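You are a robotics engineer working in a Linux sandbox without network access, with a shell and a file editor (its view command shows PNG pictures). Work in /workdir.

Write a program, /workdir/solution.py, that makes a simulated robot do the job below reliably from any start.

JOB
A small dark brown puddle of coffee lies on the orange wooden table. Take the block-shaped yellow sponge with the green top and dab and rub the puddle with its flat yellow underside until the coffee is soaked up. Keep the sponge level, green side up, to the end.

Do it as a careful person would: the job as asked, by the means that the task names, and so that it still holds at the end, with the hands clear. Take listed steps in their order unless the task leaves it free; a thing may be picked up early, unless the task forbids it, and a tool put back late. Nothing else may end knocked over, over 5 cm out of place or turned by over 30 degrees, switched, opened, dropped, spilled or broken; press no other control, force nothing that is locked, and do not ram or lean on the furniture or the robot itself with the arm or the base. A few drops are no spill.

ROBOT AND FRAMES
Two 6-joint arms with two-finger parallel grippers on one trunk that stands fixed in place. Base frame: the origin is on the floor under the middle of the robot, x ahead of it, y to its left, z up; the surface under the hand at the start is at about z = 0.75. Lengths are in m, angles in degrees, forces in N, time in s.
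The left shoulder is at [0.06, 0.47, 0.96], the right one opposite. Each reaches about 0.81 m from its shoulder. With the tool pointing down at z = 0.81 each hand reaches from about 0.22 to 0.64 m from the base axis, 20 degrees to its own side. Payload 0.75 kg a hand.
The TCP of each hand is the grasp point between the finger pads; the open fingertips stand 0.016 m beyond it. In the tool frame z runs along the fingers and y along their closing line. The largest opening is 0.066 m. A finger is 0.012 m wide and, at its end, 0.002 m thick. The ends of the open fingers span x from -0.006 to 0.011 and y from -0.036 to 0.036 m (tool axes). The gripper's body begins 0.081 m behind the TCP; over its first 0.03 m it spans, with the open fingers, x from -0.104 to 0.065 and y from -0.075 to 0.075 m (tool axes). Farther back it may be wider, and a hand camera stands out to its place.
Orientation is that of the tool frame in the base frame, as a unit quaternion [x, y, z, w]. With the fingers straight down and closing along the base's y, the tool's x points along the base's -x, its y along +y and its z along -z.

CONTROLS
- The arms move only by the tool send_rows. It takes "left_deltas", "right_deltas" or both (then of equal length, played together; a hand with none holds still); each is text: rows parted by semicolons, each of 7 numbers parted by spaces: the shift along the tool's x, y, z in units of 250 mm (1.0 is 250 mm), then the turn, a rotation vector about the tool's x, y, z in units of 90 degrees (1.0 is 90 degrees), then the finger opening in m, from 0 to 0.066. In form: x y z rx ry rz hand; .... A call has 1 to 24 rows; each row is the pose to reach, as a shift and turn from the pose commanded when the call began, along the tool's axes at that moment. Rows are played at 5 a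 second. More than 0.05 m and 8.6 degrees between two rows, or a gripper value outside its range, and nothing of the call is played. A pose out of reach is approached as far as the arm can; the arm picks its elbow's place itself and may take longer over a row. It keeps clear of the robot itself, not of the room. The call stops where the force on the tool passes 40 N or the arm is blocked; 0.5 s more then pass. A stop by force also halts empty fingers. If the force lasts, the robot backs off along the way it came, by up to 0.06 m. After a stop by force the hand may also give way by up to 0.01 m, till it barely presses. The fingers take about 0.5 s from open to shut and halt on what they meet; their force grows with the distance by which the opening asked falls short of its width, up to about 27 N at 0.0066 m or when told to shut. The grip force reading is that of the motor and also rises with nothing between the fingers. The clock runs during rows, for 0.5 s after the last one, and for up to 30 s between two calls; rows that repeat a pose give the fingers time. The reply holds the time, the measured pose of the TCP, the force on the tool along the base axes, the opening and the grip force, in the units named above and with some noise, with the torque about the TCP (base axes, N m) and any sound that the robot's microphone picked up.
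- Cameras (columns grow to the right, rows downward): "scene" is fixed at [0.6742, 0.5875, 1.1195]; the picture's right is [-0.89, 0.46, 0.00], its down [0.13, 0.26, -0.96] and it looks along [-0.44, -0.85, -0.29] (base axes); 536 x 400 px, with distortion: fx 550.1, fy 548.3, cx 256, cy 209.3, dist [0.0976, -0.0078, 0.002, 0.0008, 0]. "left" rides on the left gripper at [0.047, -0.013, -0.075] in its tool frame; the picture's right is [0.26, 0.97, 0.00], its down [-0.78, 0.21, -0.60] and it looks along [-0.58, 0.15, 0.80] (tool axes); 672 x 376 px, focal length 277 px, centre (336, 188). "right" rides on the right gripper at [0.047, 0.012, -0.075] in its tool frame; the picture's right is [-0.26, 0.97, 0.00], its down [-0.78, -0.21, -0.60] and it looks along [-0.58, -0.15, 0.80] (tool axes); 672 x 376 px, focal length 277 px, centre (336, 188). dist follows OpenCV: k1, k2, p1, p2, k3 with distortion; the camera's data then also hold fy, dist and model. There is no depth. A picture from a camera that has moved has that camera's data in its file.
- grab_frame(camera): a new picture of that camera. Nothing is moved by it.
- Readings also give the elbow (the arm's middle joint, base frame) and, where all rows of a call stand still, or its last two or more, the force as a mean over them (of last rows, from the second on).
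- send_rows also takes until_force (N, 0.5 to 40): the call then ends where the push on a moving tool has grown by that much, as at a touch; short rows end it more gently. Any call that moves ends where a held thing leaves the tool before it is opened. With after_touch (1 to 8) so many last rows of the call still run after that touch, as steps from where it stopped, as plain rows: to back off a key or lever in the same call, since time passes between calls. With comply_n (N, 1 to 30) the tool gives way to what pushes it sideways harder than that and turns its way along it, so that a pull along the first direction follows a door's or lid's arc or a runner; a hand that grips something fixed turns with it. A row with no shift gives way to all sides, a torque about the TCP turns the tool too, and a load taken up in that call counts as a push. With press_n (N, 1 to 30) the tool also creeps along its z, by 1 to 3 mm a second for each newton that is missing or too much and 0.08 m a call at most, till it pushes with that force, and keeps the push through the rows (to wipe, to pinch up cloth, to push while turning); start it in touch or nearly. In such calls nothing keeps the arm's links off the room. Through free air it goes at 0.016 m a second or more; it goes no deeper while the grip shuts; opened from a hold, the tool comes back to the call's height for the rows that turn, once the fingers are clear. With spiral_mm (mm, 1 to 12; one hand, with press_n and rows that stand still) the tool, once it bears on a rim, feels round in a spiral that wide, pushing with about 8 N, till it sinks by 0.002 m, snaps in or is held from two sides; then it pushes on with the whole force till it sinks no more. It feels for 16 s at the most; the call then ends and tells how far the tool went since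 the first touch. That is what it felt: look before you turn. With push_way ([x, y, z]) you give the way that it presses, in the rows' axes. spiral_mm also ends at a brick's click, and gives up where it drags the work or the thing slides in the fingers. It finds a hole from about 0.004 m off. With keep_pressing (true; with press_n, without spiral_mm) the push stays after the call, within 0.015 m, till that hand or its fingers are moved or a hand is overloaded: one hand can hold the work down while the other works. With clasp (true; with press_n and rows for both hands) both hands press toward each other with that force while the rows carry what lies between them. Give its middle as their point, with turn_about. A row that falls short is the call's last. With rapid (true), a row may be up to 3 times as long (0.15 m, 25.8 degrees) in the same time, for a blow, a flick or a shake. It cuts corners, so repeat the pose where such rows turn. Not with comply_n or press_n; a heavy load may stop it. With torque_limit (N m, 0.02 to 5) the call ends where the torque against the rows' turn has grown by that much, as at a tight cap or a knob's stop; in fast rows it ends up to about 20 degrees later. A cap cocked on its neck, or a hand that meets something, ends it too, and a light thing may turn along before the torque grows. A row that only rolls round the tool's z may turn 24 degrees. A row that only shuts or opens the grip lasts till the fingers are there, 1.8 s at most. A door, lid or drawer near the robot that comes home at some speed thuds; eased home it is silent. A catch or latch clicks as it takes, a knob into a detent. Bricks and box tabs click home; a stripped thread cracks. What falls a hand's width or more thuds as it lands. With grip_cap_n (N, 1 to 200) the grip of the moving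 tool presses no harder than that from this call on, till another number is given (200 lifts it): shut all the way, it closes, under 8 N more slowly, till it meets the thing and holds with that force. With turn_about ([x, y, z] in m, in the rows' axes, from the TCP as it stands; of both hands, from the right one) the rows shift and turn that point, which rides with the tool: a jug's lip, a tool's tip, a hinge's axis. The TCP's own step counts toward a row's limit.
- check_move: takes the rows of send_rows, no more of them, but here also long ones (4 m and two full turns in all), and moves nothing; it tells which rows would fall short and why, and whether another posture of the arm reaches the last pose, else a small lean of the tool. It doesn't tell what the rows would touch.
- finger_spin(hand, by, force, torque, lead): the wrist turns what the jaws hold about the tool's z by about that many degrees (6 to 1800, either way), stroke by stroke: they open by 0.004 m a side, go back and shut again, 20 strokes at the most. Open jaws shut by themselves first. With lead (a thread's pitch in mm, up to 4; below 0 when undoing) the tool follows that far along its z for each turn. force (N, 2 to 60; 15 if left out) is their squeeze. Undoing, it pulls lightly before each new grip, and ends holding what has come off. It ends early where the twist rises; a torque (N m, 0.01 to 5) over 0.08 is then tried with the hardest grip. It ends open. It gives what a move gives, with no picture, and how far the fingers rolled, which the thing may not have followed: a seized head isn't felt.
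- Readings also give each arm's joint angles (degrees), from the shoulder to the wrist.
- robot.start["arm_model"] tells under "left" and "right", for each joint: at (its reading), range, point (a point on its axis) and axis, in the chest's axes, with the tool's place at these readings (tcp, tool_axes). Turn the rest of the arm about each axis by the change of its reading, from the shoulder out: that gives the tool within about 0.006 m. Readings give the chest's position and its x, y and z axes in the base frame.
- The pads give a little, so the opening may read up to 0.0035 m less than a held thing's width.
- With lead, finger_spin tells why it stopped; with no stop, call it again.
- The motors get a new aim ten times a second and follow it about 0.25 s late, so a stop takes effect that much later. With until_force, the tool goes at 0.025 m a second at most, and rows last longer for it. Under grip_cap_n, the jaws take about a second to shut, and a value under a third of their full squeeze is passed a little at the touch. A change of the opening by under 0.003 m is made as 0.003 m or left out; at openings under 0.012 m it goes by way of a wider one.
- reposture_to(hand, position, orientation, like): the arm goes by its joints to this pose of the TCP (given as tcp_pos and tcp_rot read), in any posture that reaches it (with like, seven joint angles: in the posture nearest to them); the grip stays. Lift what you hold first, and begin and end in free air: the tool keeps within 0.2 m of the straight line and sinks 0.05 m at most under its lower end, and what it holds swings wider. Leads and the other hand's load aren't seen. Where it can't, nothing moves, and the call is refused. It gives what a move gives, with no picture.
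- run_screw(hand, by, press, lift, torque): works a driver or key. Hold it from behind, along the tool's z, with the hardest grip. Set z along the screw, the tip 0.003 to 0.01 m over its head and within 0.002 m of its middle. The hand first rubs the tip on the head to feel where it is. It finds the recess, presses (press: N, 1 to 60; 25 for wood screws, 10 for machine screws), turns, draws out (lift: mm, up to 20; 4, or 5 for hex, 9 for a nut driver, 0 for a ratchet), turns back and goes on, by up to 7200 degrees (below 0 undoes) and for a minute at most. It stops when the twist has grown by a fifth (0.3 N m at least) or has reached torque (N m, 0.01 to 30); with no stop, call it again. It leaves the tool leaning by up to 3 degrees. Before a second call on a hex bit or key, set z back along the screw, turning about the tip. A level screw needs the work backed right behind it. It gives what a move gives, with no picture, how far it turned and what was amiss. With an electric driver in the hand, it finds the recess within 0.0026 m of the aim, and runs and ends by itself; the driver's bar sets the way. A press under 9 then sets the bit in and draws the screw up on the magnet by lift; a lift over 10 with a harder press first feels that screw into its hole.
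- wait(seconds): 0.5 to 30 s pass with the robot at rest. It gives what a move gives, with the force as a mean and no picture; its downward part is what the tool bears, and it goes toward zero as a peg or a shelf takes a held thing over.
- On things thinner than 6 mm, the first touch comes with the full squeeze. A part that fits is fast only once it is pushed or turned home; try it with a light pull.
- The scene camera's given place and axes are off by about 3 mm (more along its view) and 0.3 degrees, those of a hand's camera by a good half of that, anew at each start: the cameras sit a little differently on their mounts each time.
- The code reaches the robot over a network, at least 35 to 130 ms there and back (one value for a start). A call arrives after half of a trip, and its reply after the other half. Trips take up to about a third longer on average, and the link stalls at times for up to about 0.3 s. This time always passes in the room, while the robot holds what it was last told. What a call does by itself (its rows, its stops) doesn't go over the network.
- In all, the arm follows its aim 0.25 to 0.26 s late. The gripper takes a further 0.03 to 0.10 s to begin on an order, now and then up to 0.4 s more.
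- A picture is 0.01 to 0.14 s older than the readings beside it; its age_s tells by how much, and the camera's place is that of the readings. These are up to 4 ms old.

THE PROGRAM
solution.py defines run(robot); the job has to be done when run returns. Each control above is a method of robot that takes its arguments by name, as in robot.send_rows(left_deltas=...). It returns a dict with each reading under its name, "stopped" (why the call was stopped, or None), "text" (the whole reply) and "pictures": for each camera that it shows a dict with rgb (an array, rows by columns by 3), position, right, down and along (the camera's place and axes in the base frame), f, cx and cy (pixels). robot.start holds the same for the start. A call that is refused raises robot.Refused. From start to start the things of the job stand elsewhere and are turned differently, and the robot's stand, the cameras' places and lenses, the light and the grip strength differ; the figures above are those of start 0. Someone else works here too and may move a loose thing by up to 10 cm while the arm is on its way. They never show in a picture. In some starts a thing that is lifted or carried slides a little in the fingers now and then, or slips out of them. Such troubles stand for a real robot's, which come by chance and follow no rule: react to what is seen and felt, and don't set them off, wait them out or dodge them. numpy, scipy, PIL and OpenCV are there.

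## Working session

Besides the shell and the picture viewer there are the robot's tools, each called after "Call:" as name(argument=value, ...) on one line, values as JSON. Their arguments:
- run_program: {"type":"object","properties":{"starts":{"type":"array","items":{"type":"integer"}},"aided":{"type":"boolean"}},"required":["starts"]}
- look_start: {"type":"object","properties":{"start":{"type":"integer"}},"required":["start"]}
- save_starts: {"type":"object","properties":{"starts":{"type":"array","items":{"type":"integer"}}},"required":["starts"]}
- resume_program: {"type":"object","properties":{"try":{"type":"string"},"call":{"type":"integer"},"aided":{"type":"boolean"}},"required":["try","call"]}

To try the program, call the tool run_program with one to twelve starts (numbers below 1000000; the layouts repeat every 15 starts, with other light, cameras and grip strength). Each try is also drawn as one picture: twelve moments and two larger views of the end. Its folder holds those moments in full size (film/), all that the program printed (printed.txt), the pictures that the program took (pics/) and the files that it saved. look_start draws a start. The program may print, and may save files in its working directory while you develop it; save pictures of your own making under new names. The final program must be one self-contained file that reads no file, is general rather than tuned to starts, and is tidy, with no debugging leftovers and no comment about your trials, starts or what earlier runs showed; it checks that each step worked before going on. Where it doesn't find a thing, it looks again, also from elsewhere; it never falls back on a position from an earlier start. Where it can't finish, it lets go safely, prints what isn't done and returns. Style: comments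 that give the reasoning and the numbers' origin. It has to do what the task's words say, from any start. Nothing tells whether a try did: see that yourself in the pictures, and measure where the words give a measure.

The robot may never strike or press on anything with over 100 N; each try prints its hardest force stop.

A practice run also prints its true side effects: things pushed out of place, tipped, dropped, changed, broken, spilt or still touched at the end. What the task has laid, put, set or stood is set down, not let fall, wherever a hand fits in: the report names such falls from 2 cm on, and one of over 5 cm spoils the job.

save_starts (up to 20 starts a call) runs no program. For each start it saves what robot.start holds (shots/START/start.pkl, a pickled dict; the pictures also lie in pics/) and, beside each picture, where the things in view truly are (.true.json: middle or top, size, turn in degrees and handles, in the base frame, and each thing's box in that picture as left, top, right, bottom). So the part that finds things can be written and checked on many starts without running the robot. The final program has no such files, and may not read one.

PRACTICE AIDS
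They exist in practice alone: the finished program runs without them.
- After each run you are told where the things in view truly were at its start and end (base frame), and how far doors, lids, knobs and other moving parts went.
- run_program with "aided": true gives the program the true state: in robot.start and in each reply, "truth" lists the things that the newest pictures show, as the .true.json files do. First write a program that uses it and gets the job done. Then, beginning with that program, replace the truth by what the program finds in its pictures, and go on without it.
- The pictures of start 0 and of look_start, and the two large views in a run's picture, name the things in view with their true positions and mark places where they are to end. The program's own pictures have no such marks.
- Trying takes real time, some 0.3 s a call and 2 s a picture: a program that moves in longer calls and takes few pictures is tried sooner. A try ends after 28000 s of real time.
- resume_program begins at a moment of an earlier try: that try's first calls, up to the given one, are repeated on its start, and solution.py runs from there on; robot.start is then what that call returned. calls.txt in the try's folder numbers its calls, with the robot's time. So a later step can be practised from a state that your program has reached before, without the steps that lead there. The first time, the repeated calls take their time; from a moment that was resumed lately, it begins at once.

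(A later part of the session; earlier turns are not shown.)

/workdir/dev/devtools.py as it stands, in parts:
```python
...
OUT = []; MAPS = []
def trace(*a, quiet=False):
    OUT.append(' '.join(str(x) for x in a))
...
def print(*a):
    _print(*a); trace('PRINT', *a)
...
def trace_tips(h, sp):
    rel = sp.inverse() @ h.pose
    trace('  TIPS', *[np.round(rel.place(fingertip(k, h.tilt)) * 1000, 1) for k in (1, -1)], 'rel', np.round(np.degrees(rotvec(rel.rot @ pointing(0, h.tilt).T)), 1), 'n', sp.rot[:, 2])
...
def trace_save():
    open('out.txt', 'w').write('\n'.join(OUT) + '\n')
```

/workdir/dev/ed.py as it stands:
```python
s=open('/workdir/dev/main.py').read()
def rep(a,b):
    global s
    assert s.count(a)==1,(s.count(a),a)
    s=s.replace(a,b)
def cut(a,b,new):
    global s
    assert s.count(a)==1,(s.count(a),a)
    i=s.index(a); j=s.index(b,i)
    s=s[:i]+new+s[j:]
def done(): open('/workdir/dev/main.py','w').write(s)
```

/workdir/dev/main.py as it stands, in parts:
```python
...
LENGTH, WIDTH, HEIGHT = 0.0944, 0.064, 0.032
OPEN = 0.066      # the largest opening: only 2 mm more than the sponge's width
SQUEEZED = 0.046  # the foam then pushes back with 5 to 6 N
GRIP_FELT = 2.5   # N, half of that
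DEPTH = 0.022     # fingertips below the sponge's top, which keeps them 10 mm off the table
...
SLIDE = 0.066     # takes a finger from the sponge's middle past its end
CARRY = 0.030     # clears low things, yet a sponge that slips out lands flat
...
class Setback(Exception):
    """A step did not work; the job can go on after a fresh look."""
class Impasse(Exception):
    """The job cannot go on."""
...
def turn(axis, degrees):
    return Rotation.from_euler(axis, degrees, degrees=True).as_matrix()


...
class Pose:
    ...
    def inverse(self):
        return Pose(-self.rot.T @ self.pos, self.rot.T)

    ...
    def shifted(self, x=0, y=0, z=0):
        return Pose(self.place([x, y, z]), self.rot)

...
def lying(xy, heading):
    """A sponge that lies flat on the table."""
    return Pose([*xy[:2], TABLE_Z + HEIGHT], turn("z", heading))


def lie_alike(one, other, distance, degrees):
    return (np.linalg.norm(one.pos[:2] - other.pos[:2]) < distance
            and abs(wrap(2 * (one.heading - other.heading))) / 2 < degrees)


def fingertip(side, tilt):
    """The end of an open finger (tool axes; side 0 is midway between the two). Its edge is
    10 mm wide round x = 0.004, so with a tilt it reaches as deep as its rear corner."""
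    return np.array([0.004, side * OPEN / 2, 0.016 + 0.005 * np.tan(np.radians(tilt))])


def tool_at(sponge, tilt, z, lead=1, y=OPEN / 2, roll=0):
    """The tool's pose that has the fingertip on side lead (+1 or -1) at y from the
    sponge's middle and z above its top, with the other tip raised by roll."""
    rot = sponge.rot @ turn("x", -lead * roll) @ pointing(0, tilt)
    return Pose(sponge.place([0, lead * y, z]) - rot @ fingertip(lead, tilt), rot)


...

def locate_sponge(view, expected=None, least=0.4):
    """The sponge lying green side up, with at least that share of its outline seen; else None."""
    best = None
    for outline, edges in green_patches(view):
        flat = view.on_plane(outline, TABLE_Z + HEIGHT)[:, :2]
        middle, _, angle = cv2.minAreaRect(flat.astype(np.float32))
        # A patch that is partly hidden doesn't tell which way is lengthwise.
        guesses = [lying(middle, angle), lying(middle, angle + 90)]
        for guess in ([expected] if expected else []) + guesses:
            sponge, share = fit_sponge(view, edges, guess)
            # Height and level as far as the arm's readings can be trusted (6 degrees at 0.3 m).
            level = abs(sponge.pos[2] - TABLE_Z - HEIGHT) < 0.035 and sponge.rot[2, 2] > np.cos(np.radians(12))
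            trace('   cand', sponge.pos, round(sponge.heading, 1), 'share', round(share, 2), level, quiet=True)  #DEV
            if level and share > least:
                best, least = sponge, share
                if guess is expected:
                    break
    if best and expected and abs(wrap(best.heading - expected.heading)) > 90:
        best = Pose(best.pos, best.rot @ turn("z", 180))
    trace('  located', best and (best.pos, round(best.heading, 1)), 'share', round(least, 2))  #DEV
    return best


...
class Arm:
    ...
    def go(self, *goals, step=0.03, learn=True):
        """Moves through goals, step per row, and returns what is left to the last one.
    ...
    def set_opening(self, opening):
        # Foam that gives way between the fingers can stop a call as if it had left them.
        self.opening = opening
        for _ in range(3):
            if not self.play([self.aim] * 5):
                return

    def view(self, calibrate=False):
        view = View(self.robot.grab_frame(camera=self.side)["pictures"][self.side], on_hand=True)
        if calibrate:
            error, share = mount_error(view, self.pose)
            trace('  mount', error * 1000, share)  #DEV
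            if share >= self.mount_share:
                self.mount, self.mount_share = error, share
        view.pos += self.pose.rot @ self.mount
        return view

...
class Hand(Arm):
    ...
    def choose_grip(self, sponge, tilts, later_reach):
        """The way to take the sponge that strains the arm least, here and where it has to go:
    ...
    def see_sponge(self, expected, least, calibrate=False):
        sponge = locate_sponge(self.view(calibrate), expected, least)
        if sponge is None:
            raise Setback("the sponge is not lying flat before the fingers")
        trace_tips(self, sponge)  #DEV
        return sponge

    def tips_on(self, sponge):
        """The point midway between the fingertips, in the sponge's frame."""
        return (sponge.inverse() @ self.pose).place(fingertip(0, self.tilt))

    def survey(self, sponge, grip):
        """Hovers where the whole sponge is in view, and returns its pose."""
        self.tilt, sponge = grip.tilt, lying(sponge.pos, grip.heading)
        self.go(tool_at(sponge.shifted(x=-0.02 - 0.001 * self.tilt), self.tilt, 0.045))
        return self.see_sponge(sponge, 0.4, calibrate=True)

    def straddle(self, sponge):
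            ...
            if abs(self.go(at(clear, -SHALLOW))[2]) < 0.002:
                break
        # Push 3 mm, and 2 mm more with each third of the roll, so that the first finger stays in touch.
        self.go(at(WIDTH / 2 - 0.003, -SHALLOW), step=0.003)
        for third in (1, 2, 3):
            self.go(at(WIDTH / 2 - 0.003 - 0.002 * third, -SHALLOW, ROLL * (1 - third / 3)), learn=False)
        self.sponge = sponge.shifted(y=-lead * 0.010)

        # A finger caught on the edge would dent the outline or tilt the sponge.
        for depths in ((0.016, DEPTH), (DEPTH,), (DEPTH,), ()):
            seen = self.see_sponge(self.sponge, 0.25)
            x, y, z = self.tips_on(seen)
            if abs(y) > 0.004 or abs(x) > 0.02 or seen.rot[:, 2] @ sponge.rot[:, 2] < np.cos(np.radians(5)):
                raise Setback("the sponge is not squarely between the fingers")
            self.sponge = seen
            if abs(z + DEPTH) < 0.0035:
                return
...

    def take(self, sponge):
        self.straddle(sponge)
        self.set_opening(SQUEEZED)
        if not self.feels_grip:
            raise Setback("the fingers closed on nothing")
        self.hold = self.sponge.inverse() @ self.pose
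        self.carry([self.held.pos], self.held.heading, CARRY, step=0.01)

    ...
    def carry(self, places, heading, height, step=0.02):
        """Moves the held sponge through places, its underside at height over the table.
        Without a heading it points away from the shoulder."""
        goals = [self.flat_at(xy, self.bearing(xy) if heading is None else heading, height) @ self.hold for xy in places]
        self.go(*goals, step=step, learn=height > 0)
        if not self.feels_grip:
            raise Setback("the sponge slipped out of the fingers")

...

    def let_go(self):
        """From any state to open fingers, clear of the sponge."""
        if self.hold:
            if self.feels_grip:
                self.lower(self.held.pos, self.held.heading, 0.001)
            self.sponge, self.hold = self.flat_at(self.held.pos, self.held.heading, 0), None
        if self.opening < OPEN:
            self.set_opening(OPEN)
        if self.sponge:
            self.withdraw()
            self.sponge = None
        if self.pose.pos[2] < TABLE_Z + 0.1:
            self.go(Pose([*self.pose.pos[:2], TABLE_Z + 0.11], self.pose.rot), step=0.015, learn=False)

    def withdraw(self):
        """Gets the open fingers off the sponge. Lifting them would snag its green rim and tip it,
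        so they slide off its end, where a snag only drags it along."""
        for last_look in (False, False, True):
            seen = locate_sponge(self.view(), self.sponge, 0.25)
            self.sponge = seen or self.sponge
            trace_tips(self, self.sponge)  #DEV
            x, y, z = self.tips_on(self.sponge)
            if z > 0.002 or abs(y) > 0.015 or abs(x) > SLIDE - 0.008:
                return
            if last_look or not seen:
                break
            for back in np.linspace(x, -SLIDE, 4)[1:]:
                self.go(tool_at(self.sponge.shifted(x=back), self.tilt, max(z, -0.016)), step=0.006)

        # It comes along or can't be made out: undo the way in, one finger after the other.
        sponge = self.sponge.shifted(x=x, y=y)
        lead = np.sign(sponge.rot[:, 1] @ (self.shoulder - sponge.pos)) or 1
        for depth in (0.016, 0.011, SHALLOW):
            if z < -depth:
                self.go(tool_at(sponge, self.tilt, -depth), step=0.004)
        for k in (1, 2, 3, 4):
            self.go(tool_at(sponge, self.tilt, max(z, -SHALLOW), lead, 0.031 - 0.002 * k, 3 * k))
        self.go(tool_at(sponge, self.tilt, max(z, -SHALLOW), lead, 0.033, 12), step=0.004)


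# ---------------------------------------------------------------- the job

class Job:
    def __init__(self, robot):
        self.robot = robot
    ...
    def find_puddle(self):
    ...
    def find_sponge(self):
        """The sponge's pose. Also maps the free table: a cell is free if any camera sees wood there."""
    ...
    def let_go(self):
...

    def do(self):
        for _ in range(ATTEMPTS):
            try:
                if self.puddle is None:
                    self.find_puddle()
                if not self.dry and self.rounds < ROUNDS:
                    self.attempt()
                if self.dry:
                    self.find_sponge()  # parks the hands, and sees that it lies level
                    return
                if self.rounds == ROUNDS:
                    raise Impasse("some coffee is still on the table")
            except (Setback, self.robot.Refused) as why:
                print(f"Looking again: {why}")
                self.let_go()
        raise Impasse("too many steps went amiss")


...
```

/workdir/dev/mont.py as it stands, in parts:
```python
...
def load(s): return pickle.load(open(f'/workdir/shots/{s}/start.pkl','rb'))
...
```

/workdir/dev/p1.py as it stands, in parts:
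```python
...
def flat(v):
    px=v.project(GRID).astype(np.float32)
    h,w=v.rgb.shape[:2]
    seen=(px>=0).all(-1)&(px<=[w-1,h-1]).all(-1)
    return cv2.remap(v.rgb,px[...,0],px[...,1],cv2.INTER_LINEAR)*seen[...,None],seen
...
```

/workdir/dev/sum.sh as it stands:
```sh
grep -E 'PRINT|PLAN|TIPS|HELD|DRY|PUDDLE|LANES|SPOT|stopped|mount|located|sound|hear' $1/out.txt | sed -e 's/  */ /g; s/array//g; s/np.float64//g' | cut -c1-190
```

```bash
cd /workdir; sh dev/sum.sh runs/012_start6 | head -20; python - <<'E'
import json,glob,collections
c=collections.Counter()
for f in glob.glob('shots/*/pics/*scene*.true.json')+glob.glob('shots/*/*scene*.true.json'):
    d=json.load(open(f))
    d=d if isinstance(d,list) else d.get('things',d)
    for t in d:
        if 'sponge' in json.dumps(t): c[json.dumps(t.get('size'))]+=1
print(c); print(f, json.dumps(d)[:900])
E
grep -v 'fit\|cand\|miss' runs/012_start8/out.txt | sed -e 's/  */ /g; s/array//g; s/np.float64//g' | awk '/HELD/{n++} n>=1' | head -12 | cut -c1-220
```

```text
PUDDLE [0.469 0.052] 1273 [0.471 0.052] 1517 left
 located (([ 0.528, -0.25 , 0.784]), (124.1)) share 0.91
LANES [0.571 0.607] [9, 9] -50.304448680763464 -40.71134815572693
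SPOT [ 0.346 -0.044] room 0.10127191120937731 reach 0.5150325791773895
PLAN right [ 0.525 -0.249 0.782] 124 Grip(heading=(304.05714349294203), tilt=0, reach=(0.5162366124566681)) [ 0.346 -0.044] -60.91228734605559
 mount [ 0.652 -1.993 0.125] 1.0
 located (([ 0.529, -0.247, 0.783]), (-55.4)) share 1.04
 TIPS [-18.5 29.2 38.9] [-18.8 -36.8 41.8] rel [-2.5 0.8 -0.3] n [-0.035 -0.001 0.999]
 located (([ 0.525, -0.245, 0.785]), (-55.0)) share 0.62
 TIPS [ 3.9 28.7 17. ] [ 3.4 -35.6 2.3] rel [12.9 0.2 -0.4] n [-0.046 0.003 0.999]
 located (([ 0.534, -0.24 , 0.784]), (-55.9)) share 0.69
 TIPS [-1.3 33.3 -4.9] [ -0.6 -32.5 -10. ] rel [ 4.5 -0.1 0.6] n [0.018 0.045 0.999]
 located (([ 0.534, -0.239, 0.782]), (-56.0)) share 0.67
 TIPS [ -1.8 32.3 -22.2] [ -1.7 -33.6 -17.7] rel [-3.9 0.5 0.1] n [-0.045 0.011 0.999]
 HELD 52011 [117.9 329.1]
 HELD 51964 [117.8 328.9]
 located (([ 0.345, -0.047, 0.781]), (-60.9)) share 0.68
 TIPS [ -2.7 32.8 -23.6] [ -2.7 -33.1 -18.7] rel [-4.3 0.4 0. ] n [-0.047 -0.015 0.999]
 located (([0.317, 0.004, 0.785]), (-58.5)) share 0.77
 TIPS [ -4.1 33.1 -24.5] [ -7. -32.7 -20.6] rel [-3.4 -4.6 -2.4] n [-0.06 -0.113 0.992]
Counter({'null': 40})
shots/34/pics/000_scene.true.json [{"name": "sponge", "centre": [0.388, -0.082, 0.766], "corners": [[0.377, -0.135, 0.753], [0.441, -0.072, 0.779], [0.399, -0.029, 0.753], [0.335, -0.093, 0.753]], "top_z": 0.782, "box": [137, 304, 237, 384]}, {"name": "cleaning dish", "centre": [0.34, -0.33, 0.763], "size": [0.136, 0.133, 0.026], "yaw": 180.0, "tilt": 0, "foot_top_z": [0.75, 0.776], "box": [-36, 303, 20, 393]}, {"name": "front right bare motor", "centre": [0.612, -0.084, 0.771], "moves": "turns", "axis": [0.0, 0.0, 1.0], "pivot": [0.612, -0.084, 0.766], "now": -0.0, "shut_open": [0.0, 360.0]}, {"name": "third head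 strap link", "centre": [0.67, 0.11, 0.762], "moves": "turns", "axis": [0.0, 0.0, 1.0], "pivot": [0.669, 0.093, 0.762], "now": -0.0, "shut_open": [-60.0, 60.0]}]
 HELD 53744 [118.3 314.1]
R t=32.7 p=[ 0.344 -0.043 0.803] F=[-10.3, -15.1, 3.0] w=0.0578 g=2.1 q=[56, 43, 0, 74, 0, 64, -62] 
PRINT Looking again: the sponge slipped out of the fingers
R t=35.4 p=[ 0.344 -0.043 0.802] F=[1.3, 0.4, -0.4] w=0.0655 g=0.0 q=[56, 43, 0, 74, 0, 64, -62] 
 located (([ 0.34 , -0.047, 0.783]), (122.3)) share 0.71
 TIPS [-1.4 27.6 4.4] [ -5.6 -38.2 3.6] rel [ 0.7 -0.5 -3.6] n [-0.01 0.017 1. ]
R t=37.4 p=[ 0.345 -0.042 0.86 ] F=[-0.4, -0.2, -8.5] w=0.0655 g=0.0 q=[56, 38, 0, 70, 0, 72, -62] 
R t=40.4 p=[ 0.287 -0.274 1.007] F=[8.9, 9.2, 1.3] w=0.0655 g=0.0 q=[39, -17, 0, 119, 4, 67, -17] 
 located (([ 0.341, -0.046, 0.784]), (122.2)) share 0.82
LANES [0.533 0.571] [9, 9] -47.652853955302255 -37.78573796079318
SPOT [ 0.348 -0.042] room 0.10071742649611337 reach 0.514031539026465
PLAN left [ 0.339 -0.049 0.782] 122 Grip(heading=(302.15471270318307), tilt=20, reach=(0.5159627510511912)) [ 0.348 -0.042] None
```

```bash
cd /workdir; for s in 011_start0 011_start4 012_start1 012_start2 012_start3 012_start5 012_start6 012_start7 012_start9 012_start10 012_start11 012_start12 012_start13; do echo "== $s"; sh dev/sum.sh runs/$s | grep -E 'TIPS|HELD' | awk '/HELD/{if(!h){print "  pick " prev}; h=1; next} {if(h){print "  rel  " $0; h=0}; prev=$0}' | cut -c1-120; done
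```

```text
== 011_start0
  pick  TIPS [ 0.1 32.1 -19.1] [ 0.9 -33.9 -18.4] rel [-0.7 0. 0.7] n [0.018 0.037 0.999]
  rel   TIPS [ 1.4 33.2 -18.6] [ 1.5 -32.8 -17.7] rel [-0.8 -0.7 0. ] n [0.003 0.046 0.999]
  pick  TIPS [ 2.6 33.1 -18.5] [ 3. -32.9 -18.7] rel [ 0.1 -0.2 0.3] n [-0.015 0.009 1. ]
  rel   TIPS [ 3.5 32.6 -17.8] [ 3.8 -33.4 -17.7] rel [-0.1 -0.9 0.3] n [-0.015 0.007 1. ]
== 011_start4
  pick  TIPS [ 2.5 33. -21.4] [ 2. -33. -21.6] rel [ 0.2 -0.1 -0.4] n [-0.018 -0.016 1. ]
  rel   TIPS [ 2.2 32.6 -22.5] [ 1.7 -33.4 -23.7] rel [ 1.1 -0.4 -0.5] n [-0.029 -0.026 0.999]
  pick  TIPS [ -0.5 32.5 -18.8] [ 1.1 -33.4 -19.5] rel [ 0.6 -0.1 1.5] n [0.02 0.016 1. ]
  rel   TIPS [ -0.6 32.4 -16.8] [ 0.8 -33.6 -16.7] rel [-0.1 -0.3 1.3] n [0.015 0.017 1. ]
== 012_start1
  pick  TIPS [ -3.4 33.8 -24.1] [ -3. -32.2 -23.6] rel [-0.4 0.1 0.4] n [0.027 0.006 1. ]
  rel   TIPS [ -3.1 32.8 -24.4] [ -2.8 -33.2 -23.8] rel [-0.5 0.3 0.2] n [0.025 0.014 1. ]
  pick  TIPS [ 3.8 32.4 -21.7] [ 3.4 -33.6 -21.5] rel [-0.2 0.1 -0.3] n [-0.03 -0.011 0.999]
  rel   TIPS [ 3.3 33.5 -19.5] [ 3.3 -32.5 -19.9] rel [ 0.3 -1.1 -0. ] n [-0.021 -0.021 1. ]
== 012_start2
  pick  TIPS [ 1.3 32.1 -22.7] [ 0.3 -33.9 -22.6] rel [-0.1 0.3 -0.9] n [-0.014 0.057 0.998]
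  rel   TIPS [ 1.2 33. -24.2] [ 0. -33. -24.8] rel [ 0.6 0.1 -1. ] n [-0.044 0.05 0.998]
  pick  TIPS [ -2.8 33. -22. ] [ -2.9 -33. -21.7] rel [-0.3 0.1 -0. ] n [0.032 0.026 0.999]
  rel   TIPS [ -2.1 32.7 -20.3] [ -2.3 -33.3 -19.9] rel [-0.4 -0.9 -0.2] n [0.031 0.023 0.999]
== 012_start3
  pick  TIPS [ 2.9 33. -21.4] [ 1.4 -32.9 -21.1] rel [-0.3 0.2 -1.3] n [-0.063 0.017 0.998]
  rel   TIPS [ 3. 33.3 -21. ] [ 2.4 -32.7 -21.2] rel [ 0.2 -0.6 -0.5] n [-0.089 0.002 0.996]
  pick  TIPS [ -0.5 32.7 -24.3] [ -0.4 -33.3 -24.1] rel [-0.2 -0. 0.1] n [ 0.032 -0.016 0.999]
  rel   TIPS [ -0.2 32.5 -23.2] [ 0.1 -33.5 -22.3] rel [-0.8 -0.7 0.3] n [ 0.031 -0.019 0.999]
== 012_start5
  pick  TIPS [ 7.2 33.2 -21.1] [ 6.1 -32.8 -20.6] rel [-0.5 -0.3 -0.9] n [-0.031 -0.02 0.999]
  rel   TIPS [ 7.9 32.5 -19.9] [ 6.5 -33.5 -19.7] rel [-0.2 -0.4 -1.2] n [-0.034 -0.027 0.999]
  pick  TIPS [ 0.5 32.9 -21.4] [ -2. -33.1 -21.4] rel [ 0. -0.3 -2.1] n [-0.029 -0.01 1. ]
  rel   TIPS [ 0.4 32.4 -21.9] [ -2.2 -33.6 -22.6] rel [ 0.6 -0.4 -2.3] n [-0.041 -0.022 0.999]
  pick  TIPS [ -5.2 33.9 -22. ] [ -4.1 -32.1 -22.5] rel [0.4 0. 1. ] n [0.003 0.01 1. ]
  rel   TIPS [ -7.7 33.8 -27. ] [ -5.4 -32.1 -27.3] rel [0.2 0.1 2. ] n [0.003 0.005 1. ]
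== 012_start6
  pick  TIPS [ -1.8 32.3 -22.2] [ -1.7 -33.6 -17.7] rel [-3.9 0.5 0.1] n [-0.045 0.011 0.999]
  rel   TIPS [ -2.7 32.8 -23.6] [ -2.7 -33.1 -18.7] rel [-4.3 0.4 0. ] n [-0.047 -0.015 0.999]
  pick  TIPS [ -5.2 32.9 -21.6] [ -3.1 -33.1 -21.8] rel [0.2 0.2 1.8] n [ 0.006 -0.009 1. ]
  rel   TIPS [ -6.9 33.2 -22.9] [ -4.7 -32.8 -22.8] rel [-0.1 0.1 1.9] n [-0. -0.015 1. ]
== 012_start7
  pick  TIPS [ -2.3 32.1 -21.3] [ -0.5 -33.9 -20.9] rel [-0.4 0.1 1.5] n [ 0.017 -0.04 0.999]
  rel   TIPS [ -2. 32.5 -23.4] [ -0.9 -33.5 -22.8] rel [-0.5 0.7 1. ] n [ 0.035 -0.043 0.998]
  pick  TIPS [ -1.3 32.1 -20.8] [ 2.2 -33.8 -21.2] rel [ 0.3 -0. 3. ] n [0.038 0.006 0.999]
  rel   TIPS [ -0.2 32.7 -18.8] [ 2.9 -33.3 -19.3] rel [ 0.4 -0.9 2.7] n [0.043 0.006 0.999]
== 012_start9
  pick  TIPS [ 1.4 32.7 -23.3] [ 1.8 -33.3 -23.3] rel [0. 0.2 0.3] n [0.02 0.007 1. ]
  rel   TIPS [ 1.3 32.7 -24.6] [ 1.4 -33.3 -24.2] rel [-0.4 0.6 0. ] n [0.02 0.006 1. ]
  pick  TIPS [ -4.9 33.4 -23.5] [ -5.2 -32.6 -23.3] rel [-0.2 0. -0.3] n [0.052 0.01 0.999]
  rel   TIPS [ -5.7 33.1 -23.7] [ -6.2 -32.9 -23.5] rel [-0.2 0.1 -0.4] n [0.054 0.006 0.999]
== 012_start10
  pick  TIPS [ -1.6 33.2 -21.9] [ 1.1 -32.8 -21.7] rel [-0.1 -0.1 2.3] n [0.017 0.009 1. ]
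  rel   TIPS [ -1.5 32.7 -21.5] [ 0.2 -33.3 -21.7] rel [ 0.2 -0.1 1.4] n [0.008 0.005 1. ]
  pick  TIPS [ 2.7 33.2 -20.6] [ 1.6 -32.8 -21.1] rel [ 0.4 0.1 -1. ] n [-0.059 0.009 0.998]
  rel   TIPS [ 1. 32.4 -21.9] [ 0.3 -33.6 -21.8] rel [-0.1 -0.3 -0.6] n [-0.06 0.009 0.998]
== 012_start11
  pick  TIPS [ -0.1 32.5 -22.2] [ -0.2 -33.5 -23.3] rel [ 0.9 0. -0.1] n [-0.034 0.017 0.999]
  rel   TIPS [ 0.2 33.1 -22.9] [ -0.2 -32.9 -22.5] rel [-0.3 0.1 -0.4] n [-0.033 0.016 0.999]
  pick  TIPS [ 0.6 32.2 -21. ] [ 1. -33.8 -23.5] rel [2.2 0.6 0.4] n [ 0.115 -0.003 0.993]
  rel   TIPS [ 0.8 33.7 -21. ] [ 0.7 -32.3 -22.1] rel [ 1. -0.1 -0.1] n [ 0.106 -0.018 0.994]
== 012_start12
  pick  TIPS [ 0.6 33.5 -22.3] [ 2.5 -32.5 -22.3] rel [0. 0.3 1.7] n [0.004 0.013 1. ]
  rel   TIPS [ 1.6 32.5 -23.7] [ 3. -33.5 -23.1] rel [-0.6 -0.3 1.2] n [0.008 0.008 1. ]
  pick  TIPS [ -1.8 33.7 -23.1] [ -2.9 -32.3 -22.1] rel [-0.9 0.1 -1. ] n [-0.024 -0.026 0.999]
  rel   TIPS [ -3.1 32.9 -25. ] [ -4.2 -33.1 -24.1] rel [-0.8 0.1 -0.9] n [-0.023 -0.027 0.999]
== 012_start13
  pick  TIPS [ -1.7 33.2 -21.8] [ -1.5 -32.8 -22. ] rel [ 0.2 -0.3 0.2] n [-0.055 -0.025 0.998]
  rel   TIPS [ -1.7 33. -23.6] [ -1. -33. -23.4] rel [-0.1 0.1 0.6] n [-0.053 -0.03 0.998]
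```

```bash
cd /workdir; python - <<'E'
import json,glob,numpy as np
S=[]
for f in glob.glob('shots/*/pics/000_scene.true.json'):
    for t in json.load(open(f)):
        if t['name']=='sponge':
            c=np.array(t['corners'])[:,:2]; d=np.linalg.norm(c-np.roll(c,1,0),axis=1); S.append(sorted(d))
S=np.array(S); print(S.mean(0),S.std(0),len(S))
E
cat dev/e7.py; cat dev/e6.py; sed -n 1,60p dev/lib.py | cut -c1-160
```

```text
def run(robot):
    try:
        c,yaw=sponge_truth(robot.start)
        yaw=(yaw+90)%180-90
        b=Arm2(robot,'right'); b.move([0.33,-0.28,1.0],orient(70))
        x=Exp(robot,'left',c+[0,0,.016],turn('z',yaw)); a=x.a; x.tilt=20
        a.go(x.top+[0,0,0.09]-x.S[:,0]*0.04,orient(yaw,20),learn=False)
        x.enter(1,0.022)
        a.go(*x.at(1,0.033,-0.022,0)); x.look('seated')
        a.move(a.cp,w=0.046,hold=4); x.look('closed',False)
        p0,R0=a.pos,a.rot; N=x.S[:,2]
        shift=p0-c; 
        P=np.array([0.415,0.10,0.766])+shift
        sh=np.array([0.06,0.47,0])
        G=turn('z',-47-yaw)@R0
        def arc(deg,dz,dr=0):
            T=turn('z',deg); u=(P-sh)*[1,1,0]; u/=np.linalg.norm(u)
            return sh+T@(P-sh+u*dr)+[0,0,dz],T@G
        def peek(tag):
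            a.go(a.pos+[0,0,0.025],a.rot,learn=False); a.go(*arc(14,0.025),learn=False); g=grab(robot,'scene',tag); print('LOOK',tag,corners(g))
        def down(deg,dz,dr=0,tag=''):
            a.go(*arc(deg,0.015,dr)); a.go(*arc(deg,0.006,dr)); a.go(*arc(deg,dz,dr),learn=False,step=0.003)
            g=grab(robot,'scene',tag); print('LOOK',tag,corners(g),a.pos[2]-p0[2],a.r['left_ft_force'])
        a.go(p0+[0,0,0.025],R0,learn=False)
        down(0,0.0,tag='dab0'); peek('after dab0')
        down(0,-0.004,tag='dab4'); robot.wait(seconds=2); x.look('pressed',False); peek('after dab4')
        down(-5,-0.004,tag='rub')
        for d in (5,-5): a.go(*arc(d,-0.004),learn=False,step=0.01); g=grab(robot,'scene','rubbing'); print('LOOK rub',corners(g),a.pos[2]-p0[2],a.r['left_ft_force'])
        x.look('rubbed',False); peek('after rub')
        grab(robot,'right','side')
    finally: save()
def run(robot):
    try:
        c,yaw=sponge_truth(robot.start)
        yaw=(yaw+90)%180-90
        x=Exp(robot,'right',c+[0,0,.016],turn('z',yaw)); a=x.a
        a.go(x.top+[0,0,0.08]-x.S[:,0]*0.025,orient(yaw),learn=False)
        for k,mode in ((1,'roll'),(-1,'roll'),(1,'roll'),(-1,'roll'),(1,'back'),(-1,'back'),(1,'roll'),(-1,'roll')):
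            print('LOOK ----',k,mode)
            x.enter(k)
            a.move(a.cp,w=0.046,hold=4)
            a.move(a.cp,w=0.066,hold=4); x.look('opened')
            for z in (-0.016,-0.011,-0.009): a.go(*x.at(k,0.031,z,0),step=0.004)
            x.look('shallow',False)
            if mode=='roll':
                for i in (1,2,3,4): a.go(*x.at(k,0.031-0.002*i,-0.009,3*i))
                x.look('unrolled',False)
                a.go(*x.at(k,0.032,-0.009,12),step=0.004); x.look('aside',False)
                a.go(*x.at(k,0.034,0.008,12),step=0.005); x.look('out',False)
            else:
                for i in (1,2,3):
                    a.go(*x.at(k,0.033,-0.012,0,-0.02*i),step=0.005); x.look('back',False)
                a.go(*x.at(k,0.033,0.008,0,-0.06),step=0.005); x.look('out',False)
        x.look('end',False)
    finally: save()
import numpy as np, pickle, time
from scipy.spatial.transform import Rotation as Rot
np.set_printoptions(precision=4,suppress=True,linewidth=200)
DOWN=np.array([[-1,0,0],[0,1,0],[0,0,-1.]])
def orient(yaw,tilt=0):
    return Rot.from_euler('z',yaw,degrees=True).as_matrix()@Rot.from_euler('y',-tilt,degrees=True).as_matrix()@DOWN
LOG=[]
def save():
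    pickle.dump(LOG,open('log.pkl','wb'))
class Arm:
    def __init__(s,robot,side):
        s.robot=robot;s.side=side;s.r=robot.start
        s.cp=s.pos.copy(); s.cR=s.rot.copy(); s.w=0.066
    @property
    def pos(s): return np.array(s.r[s.side+'_tcp_pos'])
    @property
    def rot(s): return Rot.from_quat(s.r[s.side+'_tcp_rot']).as_matrix()
    def rows(s,poses):
        out=[]
        for p,R,w in poses:
            d=s.cR.T@(p-s.cp)/0.25; rv=Rot.from_matrix(s.cR.T@R).as_rotvec(degrees=True)/90
            out.append(' '.join(f'{v:.5f}' for v in [*d,*rv,w]))
        return '; '.join(out)
    def play(s,poses,tag='',**kw):
        s.r=s.robot.send_rows(**{s.side+'_deltas':s.rows(poses)},**kw)
        s.cp,s.cR,s.w=poses[-1]
        if s.r['stopped'] and 'now the measured' in s.r['stopped']: s.cp,s.cR=s.pos,s.rot
        s.show(tag)
        return s.r
    def show(s,tag):
        e=s.pos-s.cp; er=Rot.from_matrix(s.rot@s.cR.T).as_rotvec(degrees=True)
        print(f"{tag} t={s.r['clock']} pos={s.pos} err={np.round(e*1000,1)} rerr={np.round(er,1)} F={s.r[s.side+'_ft_force']} w={s.r[s.side+'_width']} g={s.r[s.
        LOG.append((tag,{k:v for k,v in s.r.items() if k!='pictures'}))
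    def move(s,p,R=None,w=None,step=0.03,astep=7,hold=0,tag='',**kw):
        p=np.array(p,float); R=s.cR if R is None else R; w=s.w if w is None else w
        rv=Rot.from_matrix(s.cR.T@R).as_rotvec()
        n=max(1,int(np.ceil(max(np.linalg.norm(p-s.cp)/step,np.degrees(np.linalg.norm(rv))/astep))))
        poses=[(s.cp+(p-s.cp)*k/n,s.cR@Rot.from_rotvec(rv*k/n).as_matrix(),w) for k in range(1,n+1)]
        poses+=[poses[-1]]*hold
        while poses:
            s.play(poses[:24],tag,**kw); poses=poses[24:]
        return s.r
def grab(robot,cam,tag=''):
    r=robot.grab_frame(camera=cam)
    d=dict(r); d['pictures']={k:dict(v) for k,v in r['pictures'].items()}
    LOG.append((tag,d))
    return d
def sponge_truth(r):
    t=[t for t in r['truth']['things'] if t['name']=='sponge'][0] if isinstance(r['truth'],dict) else [t for t in r['truth'] if t['name']=='sponge'][0]
    c=np.array(t['corners']); e1=(c[1]-c[0]+c[2]-c[3])[:2]; e2=(c[2]-c[1]+c[3]-c[0])[:2]
    e=e1 if np.linalg.norm(e1)>np.linalg.norm(e2) else e2
    return np.array(t['centre']),np.degrees(np.arctan2(e[1],e[0]))
class Chain:
    def __init__(s,start,side):
        m=start['arm_model'][side]; keep=[0,1,3,4,5,6]; s.keep=keep
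        C=np.array(start['chest position'])
        s.at=np.radians(np.array(m['at'])[keep]); s.pt=np.array(m['point'])[keep]+C
        s.ax=np.array(m['axis'])[keep]; s.ax/=np.linalg.norm(s.ax,axis=1)[:,None]
        s.tcp=np.array(m['tcp'])+C; s.R=Rot.from_matrix(np.array(m['tool_axes']).T).as_matrix()
    def fk(s,q):Traceback (most recent call last):
  File "<stdin>", line 5, in <module>
TypeError: string indices must be integers, not 'str'
```

```bash
cd /workdir; python - <<'E'
import json,glob,numpy as np
S=[]
for f in glob.glob('shots/*/pics/000_scene.true.json'):
    d=json.load(open(f)); d=d if isinstance(d,list) else d['things']
    for t in d:
        if t['name']=='sponge':
            c=np.array(t['corners'])[:,:2]; d=np.linalg.norm(c-np.roll(c,1,0),axis=1); S.append(sorted(d)); z=np.array(t['corners'])[:,2]
S=np.array(S); print(S.mean(0),S.std(0),len(S),z)
E
```

```text
[0.05968449 0.06003953 0.08957872 0.08990701] [0.00033405 0.0004527  0.00027965 0.00023289] 40 [0.753 0.779 0.753 0.753]
```

```bash
cd /workdir/dev; cp main.py main_012.py; cat > e8.py <<'E'

def run(robot):
    def order(ws, **kw):
        t='; '.join(f'0 0 0 0 0 0 {w}' for w in ws)
        r=robot.send_rows(left_deltas=t, right_deltas=t, **kw)
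        return r['left_width'], r['right_width'], r['left_grasp_force'], r['right_grasp_force']
    for name,seq in (('from46',[[0.046]*4,[0.066]*5]),('from62',[[0.062]*4,[0.066]*5]),('from20',[[0.02]*4,[0.066]*5]),
                     ('ramp',[[0.046]*4,[0.050,0.054,0.058,0.062,0.066,0.066,0.066]]),('one row',[[0.046]*4,[0.066]]),('from64',[[0.064]*4,[0.066]*5]),
                     ('blip',[[0.066],[0.06,0.066,0.066,0.066,0.066]])):
        out=[]
        for _ in range(7):
            a=order(seq[0]); b=order(seq[1]); out.append((a,b))
        print(name,'L',[round(o[1][0]*1000,1) for o in out],'R',[round(o[1][1]*1000,1) for o in out], 'mid',[(round(o[0][0]*1000,1),o[0][2]) for o in out[:4]])
    trace_save()
E
cat main.py devtools.py e8.py > ../solution.py
```

```text
(no output)
```

Call:
run_program(starts=[5,6])

```text
start 5: the program ran to its end; ended at 155 s after 98 calls; force stops 0; side effects: none; picture: runs/013_start5/film.png
truly, at the start (base frame, m): sponge middle [0.323, -0.173, 0.766]; cleaning dish middle [0.39, -0.38, 0.763], turned 180.0 degrees; pliers middle [0.422, -0.53, 0.758], turned -100.0 degrees; toothbrush middle [0.33, -0.53, 0.758], turned -85.0 degrees; third head strap link middle [0.72, 0.06, 0.762], turned to -0.0 degrees (shut -60.0, open 60.0); front left bare motor middle [0.713, -0.292, 0.771], turned to 0.0 degrees (shut 0.0, open 360.0); second head strap link middle [0.733, 0.031, 0.762], turned to -0.0 degrees (shut -60.0, open 60.0); fourth head strap link middle [0.741, 0.086, 0.762], turned to -0.0 degrees (shut -60.0, open 60.0); spiral cable wrap middle [0.758, 0.048, 0.756], turned 112.0 degrees; first head strap link middle [0.759, 0.016, 0.762], turned to -0.0 degrees (shut -60.0, open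 60.0); fifth head strap link middle [0.776, 0.093, 0.762], turned to -0.0 degrees (shut -60.0, open 60.0); lock nut middle [0.7, -0.568, 0.757], turned 180.0 degrees; sixth head strap link middle [0.808, 0.088, 0.762], turned to -0.0 degrees (shut -60.0, open 60.0); anticlockwise spare propeller middle [0.75, -0.526, 0.758], turned -90.0 degrees; bare quadcopter middle [0.765, -0.188, 0.78], turned -162.0 degrees
truly, at the end (base frame, m): sponge middle [0.323, -0.173, 0.766]; cleaning dish middle [0.39, -0.38, 0.763], turned 180.0 degrees; pliers middle [0.422, -0.53, 0.758], turned -100.0 degrees; toothbrush middle [0.33, -0.53, 0.758], turned -85.0 degrees; third head strap link middle [0.72, 0.06, 0.762], turned to -0.0 degrees (shut -60.0, open 60.0); front left bare motor middle [0.713, -0.292, 0.771], turned to 0.0 degrees (shut 0.0, open 360.0); second head strap link middle [0.733, 0.031, 0.762], turned to -0.0 degrees (shut -60.0, open 60.0); fourth head strap link middle [0.741, 0.086, 0.762], turned to -0.0 degrees (shut -60.0, open 60.0); spiral cable wrap middle [0.758, 0.048, 0.756], turned 112.0 degrees; first head strap link middle [0.759, 0.016, 0.762], turned to -0.0 degrees (shut -60.0, open 60.0); fifth head strap link middle [0.776, 0.093, 0.762], turned to -0.0 degrees (shut -60.0, open 60.0); lock nut middle [0.7, -0.568, 0.757], turned 180.0 degrees; sixth head strap link middle [0.808, 0.088, 0.762], turned to -0.0 degrees (shut -60.0, open 60.0); bare quadcopter middle [0.765, -0.188, 0.78], turned -162.0 degrees; anticlockwise spare propeller middle [0.75, -0.526, 0.758], turned -90.0 degrees
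truly, parts that move: third head strap link turns from -60 (shut) to 60 (open) degrees: -0 at the start, -0 to -0 on the way, -0 at the end; front left bare motor turns from 0 (shut) to 360 (open) degrees: 0 at the start, 0 to 0 on the way, 0 at the end; second head strap link turns from -60 (shut) to 60 (open) degrees: -0 at the start, -0 to -0 on the way, -0 at the end; fourth head strap link turns from -60 (shut) to 60 (open) degrees: -0 at the start, -0 to -0 on the way, -0 at the end; first head strap link turns from -60 (shut) to 60 (open) degrees: -0 at the start, -0 to -0 on the way, -0 at the end; fifth head strap link turns from -60 (shut) to 60 (open) degrees: -0 at the start, -0 to -0 on the way, -0 at the end; sixth head strap link turns from -60 (shut) to 60 (open) degrees: -0 at the start, -0 to -0 on the way, -0 at the end
from46 L [66.0, 66.0, 66.0, 66.0, 66.0, 66.0, 66.0] R [66.0, 66.0, 66.0, 66.0, 66.0, 66.0, 66.0] mid [(45.9, 0.0), (45.9, 0.0), (45.9, 0.1), (45.9, 0.1)]
from62 L [66.0, 66.0, 66.0, 66.0, 66.0, 66.0, 66.0] R [66.0, 66.0, 66.0, 66.0, 66.0, 66.0, 66.0] mid [(62.1, 0.0), (62.1, 0.1), (62.1, 0.0), (62.1, 0.1)]
from20 L [66.0, 66.0, 66.0, 66.0, 66.0, 66.0, 66.0] R [66.0, 66.0, 65.7, 66.0, 66.0, 66.0, 66.0] mid [(20.1, 0.0), (20.1, 0.0), (20.1, 0.1), (19.8, 0.0)]
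ramp L [66.0, 66.0, 66.0, 65.7, 65.7, 65.7, 65.7] R [66.0, 66.0, 66.0, 65.7, 65.7, 66.0, 66.0] mid [(45.9, 0.0), (45.9, 0.1), (45.9, 0.0), (45.9, 0.1)]
one row L [65.7, 65.7, 65.7, 65.7, 65.7, 65.7, 65.7] R [66.0, 66.0, 66.0, 66.0, 66.0, 66.0, 66.0] mid [(45.6, 0.0), (45.6, 0.1), (45.6, 0.1), (45.6, 0.0)]
from64 L [65.7, 65.7, 65.7, 65.7, 65.7, 65.7, 65.7] R [66.0, 66.0, 66.0, 66.0, 66.0, 66.0, 66.0] mid [(65.7, 0.0), (65.7, 0.0), (65.7, 0.1), (65.7, 0.0)]
blip L [65.7, 65.7, 66.0, 66.0, 66.0, 66.0, 66.0] R [66.0, 66.0, 66.0, 66.0, 66.0, 66.0, 66.0] mid [(65.7, 0.0), (65.7, 0.0), (65.7, 0.0), (66.0, 0.1)]

start 6: the program ran to its end; ended at 155 s after 98 calls; force stops 0; side effects: none; picture: runs/013_start6/film.png
truly, at the start (base frame, m): sponge middle [0.526, -0.25, 0.766]; cleaning dish middle [0.39, -0.38, 0.763], turned 180.0 degrees; pliers middle [0.422, -0.53, 0.758], turned -100.0 degrees; toothbrush middle [0.33, -0.53, 0.758], turned -85.0 degrees; front left bare motor middle [0.713, -0.292, 0.771], turned to 0.0 degrees (shut 0.0, open 360.0); front right bare motor middle [0.662, -0.134, 0.771], turned to -0.0 degrees (shut 0.0, open 360.0); bare quadcopter middle [0.765, -0.188, 0.78], turned -162.0 degrees; anticlockwise spare propeller middle [0.75, -0.526, 0.758], turned -90.0 degrees; alcohol bottle middle [0.49, -0.75, 0.824], turned 150.0 degrees
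truly, at the end (base frame, m): sponge middle [0.526, -0.25, 0.766]; cleaning dish middle [0.39, -0.38, 0.763], turned 180.0 degrees; pliers middle [0.422, -0.53, 0.758], turned -100.0 degrees; toothbrush middle [0.33, -0.53, 0.758], turned -85.0 degrees; front left bare motor middle [0.713, -0.292, 0.771], turned to 0.0 degrees (shut 0.0, open 360.0); front right bare motor middle [0.662, -0.134, 0.771], turned to -0.0 degrees (shut 0.0, open 360.0); bare quadcopter middle [0.765, -0.188, 0.78], turned -162.0 degrees; anticlockwise spare propeller middle [0.75, -0.526, 0.758], turned -90.0 degrees; alcohol bottle middle [0.49, -0.75, 0.824], turned 150.0 degrees
truly, parts that move: front left bare motor turns from 0 (shut) to 360 (open) degrees: 0 at the start, 0 to 0 on the way, 0 at the end; front right bare motor turns from 0 (shut) to 360 (open) degrees: -0 at the start, -0 to -0 on the way, -0 at the end
from46 L [66.0, 66.0, 66.0, 66.0, 66.0, 66.0, 66.0] R [66.0, 66.0, 66.0, 66.0, 66.0, 66.0, 66.0] mid [(45.9, 0.2), (45.9, 0.0), (45.9, 0.0), (45.9, 0.1)]
from62 L [66.0, 66.0, 66.0, 66.0, 66.0, 66.0, 66.0] R [66.0, 66.0, 66.0, 66.0, 66.0, 66.0, 66.0] mid [(62.0, 0.1), (62.0, 0.1), (62.0, 0.1), (62.0, 0.1)]
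from20 L [66.0, 66.0, 66.0, 66.0, 66.0, 65.7, 66.0] R [66.0, 65.3, 66.0, 66.0, 66.0, 65.3, 66.0] mid [(20.5, 0.1), (20.1, 0.1), (20.1, 0.0), (20.5, 0.1)]
ramp L [66.0, 66.0, 66.0, 66.0, 66.0, 66.0, 66.0] R [66.0, 66.0, 66.0, 66.0, 66.0, 66.0, 66.0] mid [(45.9, 0.0), (45.9, 0.0), (45.9, 0.0), (45.9, 0.0)]
one row L [66.0, 66.0, 66.0, 66.0, 66.0, 66.0, 66.0] R [66.0, 66.0, 66.0, 66.0, 66.0, 66.0, 66.0] mid [(45.9, 0.0), (45.9, 0.0), (45.9, 0.1), (45.9, 0.0)]
from64 L [66.0, 66.0, 66.0, 66.0, 66.0, 66.0, 66.0] R [66.0, 66.0, 66.0, 66.0, 66.0, 66.0, 66.0] mid [(66.0, 0.1), (66.0, 0.1), (66.0, 0.0), (66.0, 0.0)]
blip L [66.0, 66.0, 66.0, 66.0, 66.0, 66.0, 66.0] R [66.0, 66.0, 66.0, 66.0, 66.0, 66.0, 66.0] mid [(66.0, 0.0), (66.0, 0.1), (66.0, 0.0), (66.0, 0.1)]
```

```bash
cd /workdir/dev; python - <<'E'
from ed import *
import ed
rep('''def lie_alike(one, other, distance, degrees):''','''def levelled(sponge, flat):
    """The sponge's place and heading, with the level of one that is known to lie flat."""
    return Pose(sponge.pos, flat.rot @ turn("z", sponge.heading - flat.heading))


def lie_alike(one, other, distance, degrees):''')
rep('''def locate_sponge(view, expected=None, least=0.4):
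    """The sponge lying green side up, with at least that share of its outline seen; else None."""''',
'''def locate_sponge(view, expected=None, least=0.4, slant=12):
    """The sponge lying green side up, with at least that share of its outline seen; else None.
    The limits of height and slant allow for the arm's readings (6 degrees off, at 0.3 m)."""''')
rep('''            # Height and level as far as the arm's readings can be trusted (6 degrees at 0.3 m).
''','')
rep('np.cos(np.radians(12))','np.cos(np.radians(slant))')
rep('''    @property
    def feels_grip(self):
        return self.opening < OPEN and self.reply[f"{self.side}_grasp_force"] > GRIP_FELT
''','''    @property
    def width(self):
        return self.reply[f"{self.side}_width"]

    @property
    def feels_grip(self):
        return abs(self.width - SQUEEZED) < 0.004 and self.reply[f"{self.side}_grasp_force"] > GRIP_FELT
''')
rep('''    def view(self, calibrate=False):''','''    def open_wide(self):
        """Opened in one go, the fingers may end 0.7 mm short and still pinch the sponge. A last
        short step (the gripper makes none under 3 mm) brings them to their stop."""
        for _ in range(3):
            self.set_opening(OPEN - 0.005)
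            self.set_opening(OPEN)
            if self.width > OPEN - 0.00015:
                return

    def view(self, calibrate=False):''')
rep('''    def tips_on(self, sponge):
        """The point midway between the fingertips, in the sponge's frame."""
        return (sponge.inverse() @ self.pose).place(fingertip(0, self.tilt))
''','''    def tips_on(self, sponge, side=0):
        """An open fingertip, or the point midway between the two, in the sponge's frame."""
        return (sponge.inverse() @ self.pose).place(fingertip(side, self.tilt))
''')
cut('''        # A finger caught on the edge would dent''','''    def take(self''','''        # A finger caught on the edge would dent the outline or tilt the sponge. One that only rubs
        # does so a little too, so the level stays the one seen before the touch.
        for depths in ((0.016, DEPTH), (DEPTH,), (DEPTH,), ()):
            seen = self.see_sponge(self.sponge, 0.25)
            x, y, z = self.tips_on(seen)
            if abs(y) > 0.004 or abs(x) > 0.02 or seen.rot[:, 2] @ sponge.rot[:, 2] < np.cos(np.radians(6)):
                raise Setback("the sponge is not squarely between the fingers")
            self.sponge = levelled(seen, sponge)
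            if abs(z + DEPTH) < 0.0035:
                return
            for depth in depths:
                self.go(tool_at(self.sponge.shifted(x=x, y=y), self.tilt, -depth), step=0.004)
        raise Setback("the fingers did not get down beside the sponge")

''')
rep('''        if self.opening < OPEN:
            self.set_opening(OPEN)
''','''        if self.opening < OPEN:
            self.open_wide()
''')
cut('''    def withdraw(self):''','''

# ---------------------------------------------------------------- the job''','''    def withdraw(self):
        """Gets the open fingers off the sponge. It is so light that it follows the least friction, and
        a fingertip drawn up past its rim can hook it. So they slide off its end, a little downhill,
        which presses it on the table; and the hand rises only once both tips are seen to be clear."""
        place = self.sponge
        for _ in range(8):
            seen = locate_sponge(self.view(), self.sponge, 0.25, slant=30) or self.sponge
            trace_tips(self, seen)  #DEV
            tips = [self.tips_on(seen, side) for side in (1, -1)]
            if all(z > 0.002 or abs(x) > SLIDE - 0.009 or abs(y) > WIDTH / 2 + 0.008 for x, y, z in tips):
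                return
            self.sponge = levelled(seen, place)
            self.sponge.pos[2] = min(seen.pos[2], place.pos[2] + 0.003)
            x, y, z = self.tips_on(self.sponge)
            if abs(y) > 0.01:
                # Not astride: a finger rests on its top.
                self.go(tool_at(self.sponge.shifted(x=x, y=y), self.tilt, 0.008), step=0.005, learn=False)
            elif np.linalg.norm(seen.pos[:2] - place.pos[:2]) > 0.03 and z < -0.012 and abs(x) < 0.035:
                # It has come along: put it back and let go anew.
                trace('PUT BACK')  #DEV
                self.set_opening(SQUEEZED)
                self.go(place @ self.sponge.inverse() @ self.pose, step=0.01, learn=False)
                self.sponge = place
                self.open_wide()
            else:
                lowest = max(z - 0.004, 0.006 - HEIGHT)
                for back, depth in np.linspace((x, z), (-SLIDE, lowest), 4)[1:]:
                    self.go(tool_at(self.sponge.shifted(x=back), self.tilt, depth), step=0.006)
        raise Setback("the sponge clings to the fingers")
''')
cut('''    def let_go(self):
        for hand in self.hands:''','''    def do(self):''','''    def let_go(self):
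        """Whether both hands have got clear."""
        for _ in range(3):
            try:
                for hand in self.hands:
                    hand.let_go()
                return True
            except (Setback, self.robot.Refused) as why:
                print(f"Letting go again: {why}")
        return False

''')
rep('''                print(f"Looking again: {why}")
                self.let_go()
''','''                print(f"Looking again: {why}")
                if not self.let_go():
                    raise Impasse("a hand is not clear of the sponge") from why
''')
ed.done()
E
cat > e9.py <<'E'

def run(robot):
    job = Job(robot)
    rng = np.random.default_rng(int(robot.start['left_tcp_pos'][0] * 1e4))
    try:
        job.find_puddle()
        hand = job.helper
        sponge = job.find_sponge()
        for k in range(7):
            try:
                grip = hand.choose_grip(sponge, (0,), lambda t: 0)
                sponge = hand.survey(sponge, grip)
                hand.take(sponge)
                spot = np.array([0.38, -0.12]) + rng.uniform(-0.03, 0.03, 2)
                hand.carry([spot], rng.uniform(70, 125), CARRY)
                n = len(OUT)
                hand.let_go()
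                L = [l for l in OUT[n:] if 'TIPS' in l or 'PUT' in l]
                ws = [l.split('w=')[1][:6].strip() for l in OUT[n:] if 'w=' in l]
                sponge = locate_sponge(hand.view(), None, 0.3) or job.find_sponge()
                trace('CYCLE', k, 'w', [w for a, w in zip([''] + ws, ws) if a != w], 'looks', len(L), 'drag', np.round((sponge.pos[:2] - spot) * 1000))
                sponge = lying(sponge.pos, sponge.heading)
            except Setback as why:
                print('Setback', why)
                job.let_go(); sponge = job.find_sponge()
    finally:
        trace_save()
E
cat main.py devtools.py e9.py > ../solution.py; python -c "import ast;ast.parse(open('../solution.py').read())"
```

```text
(no output)
```

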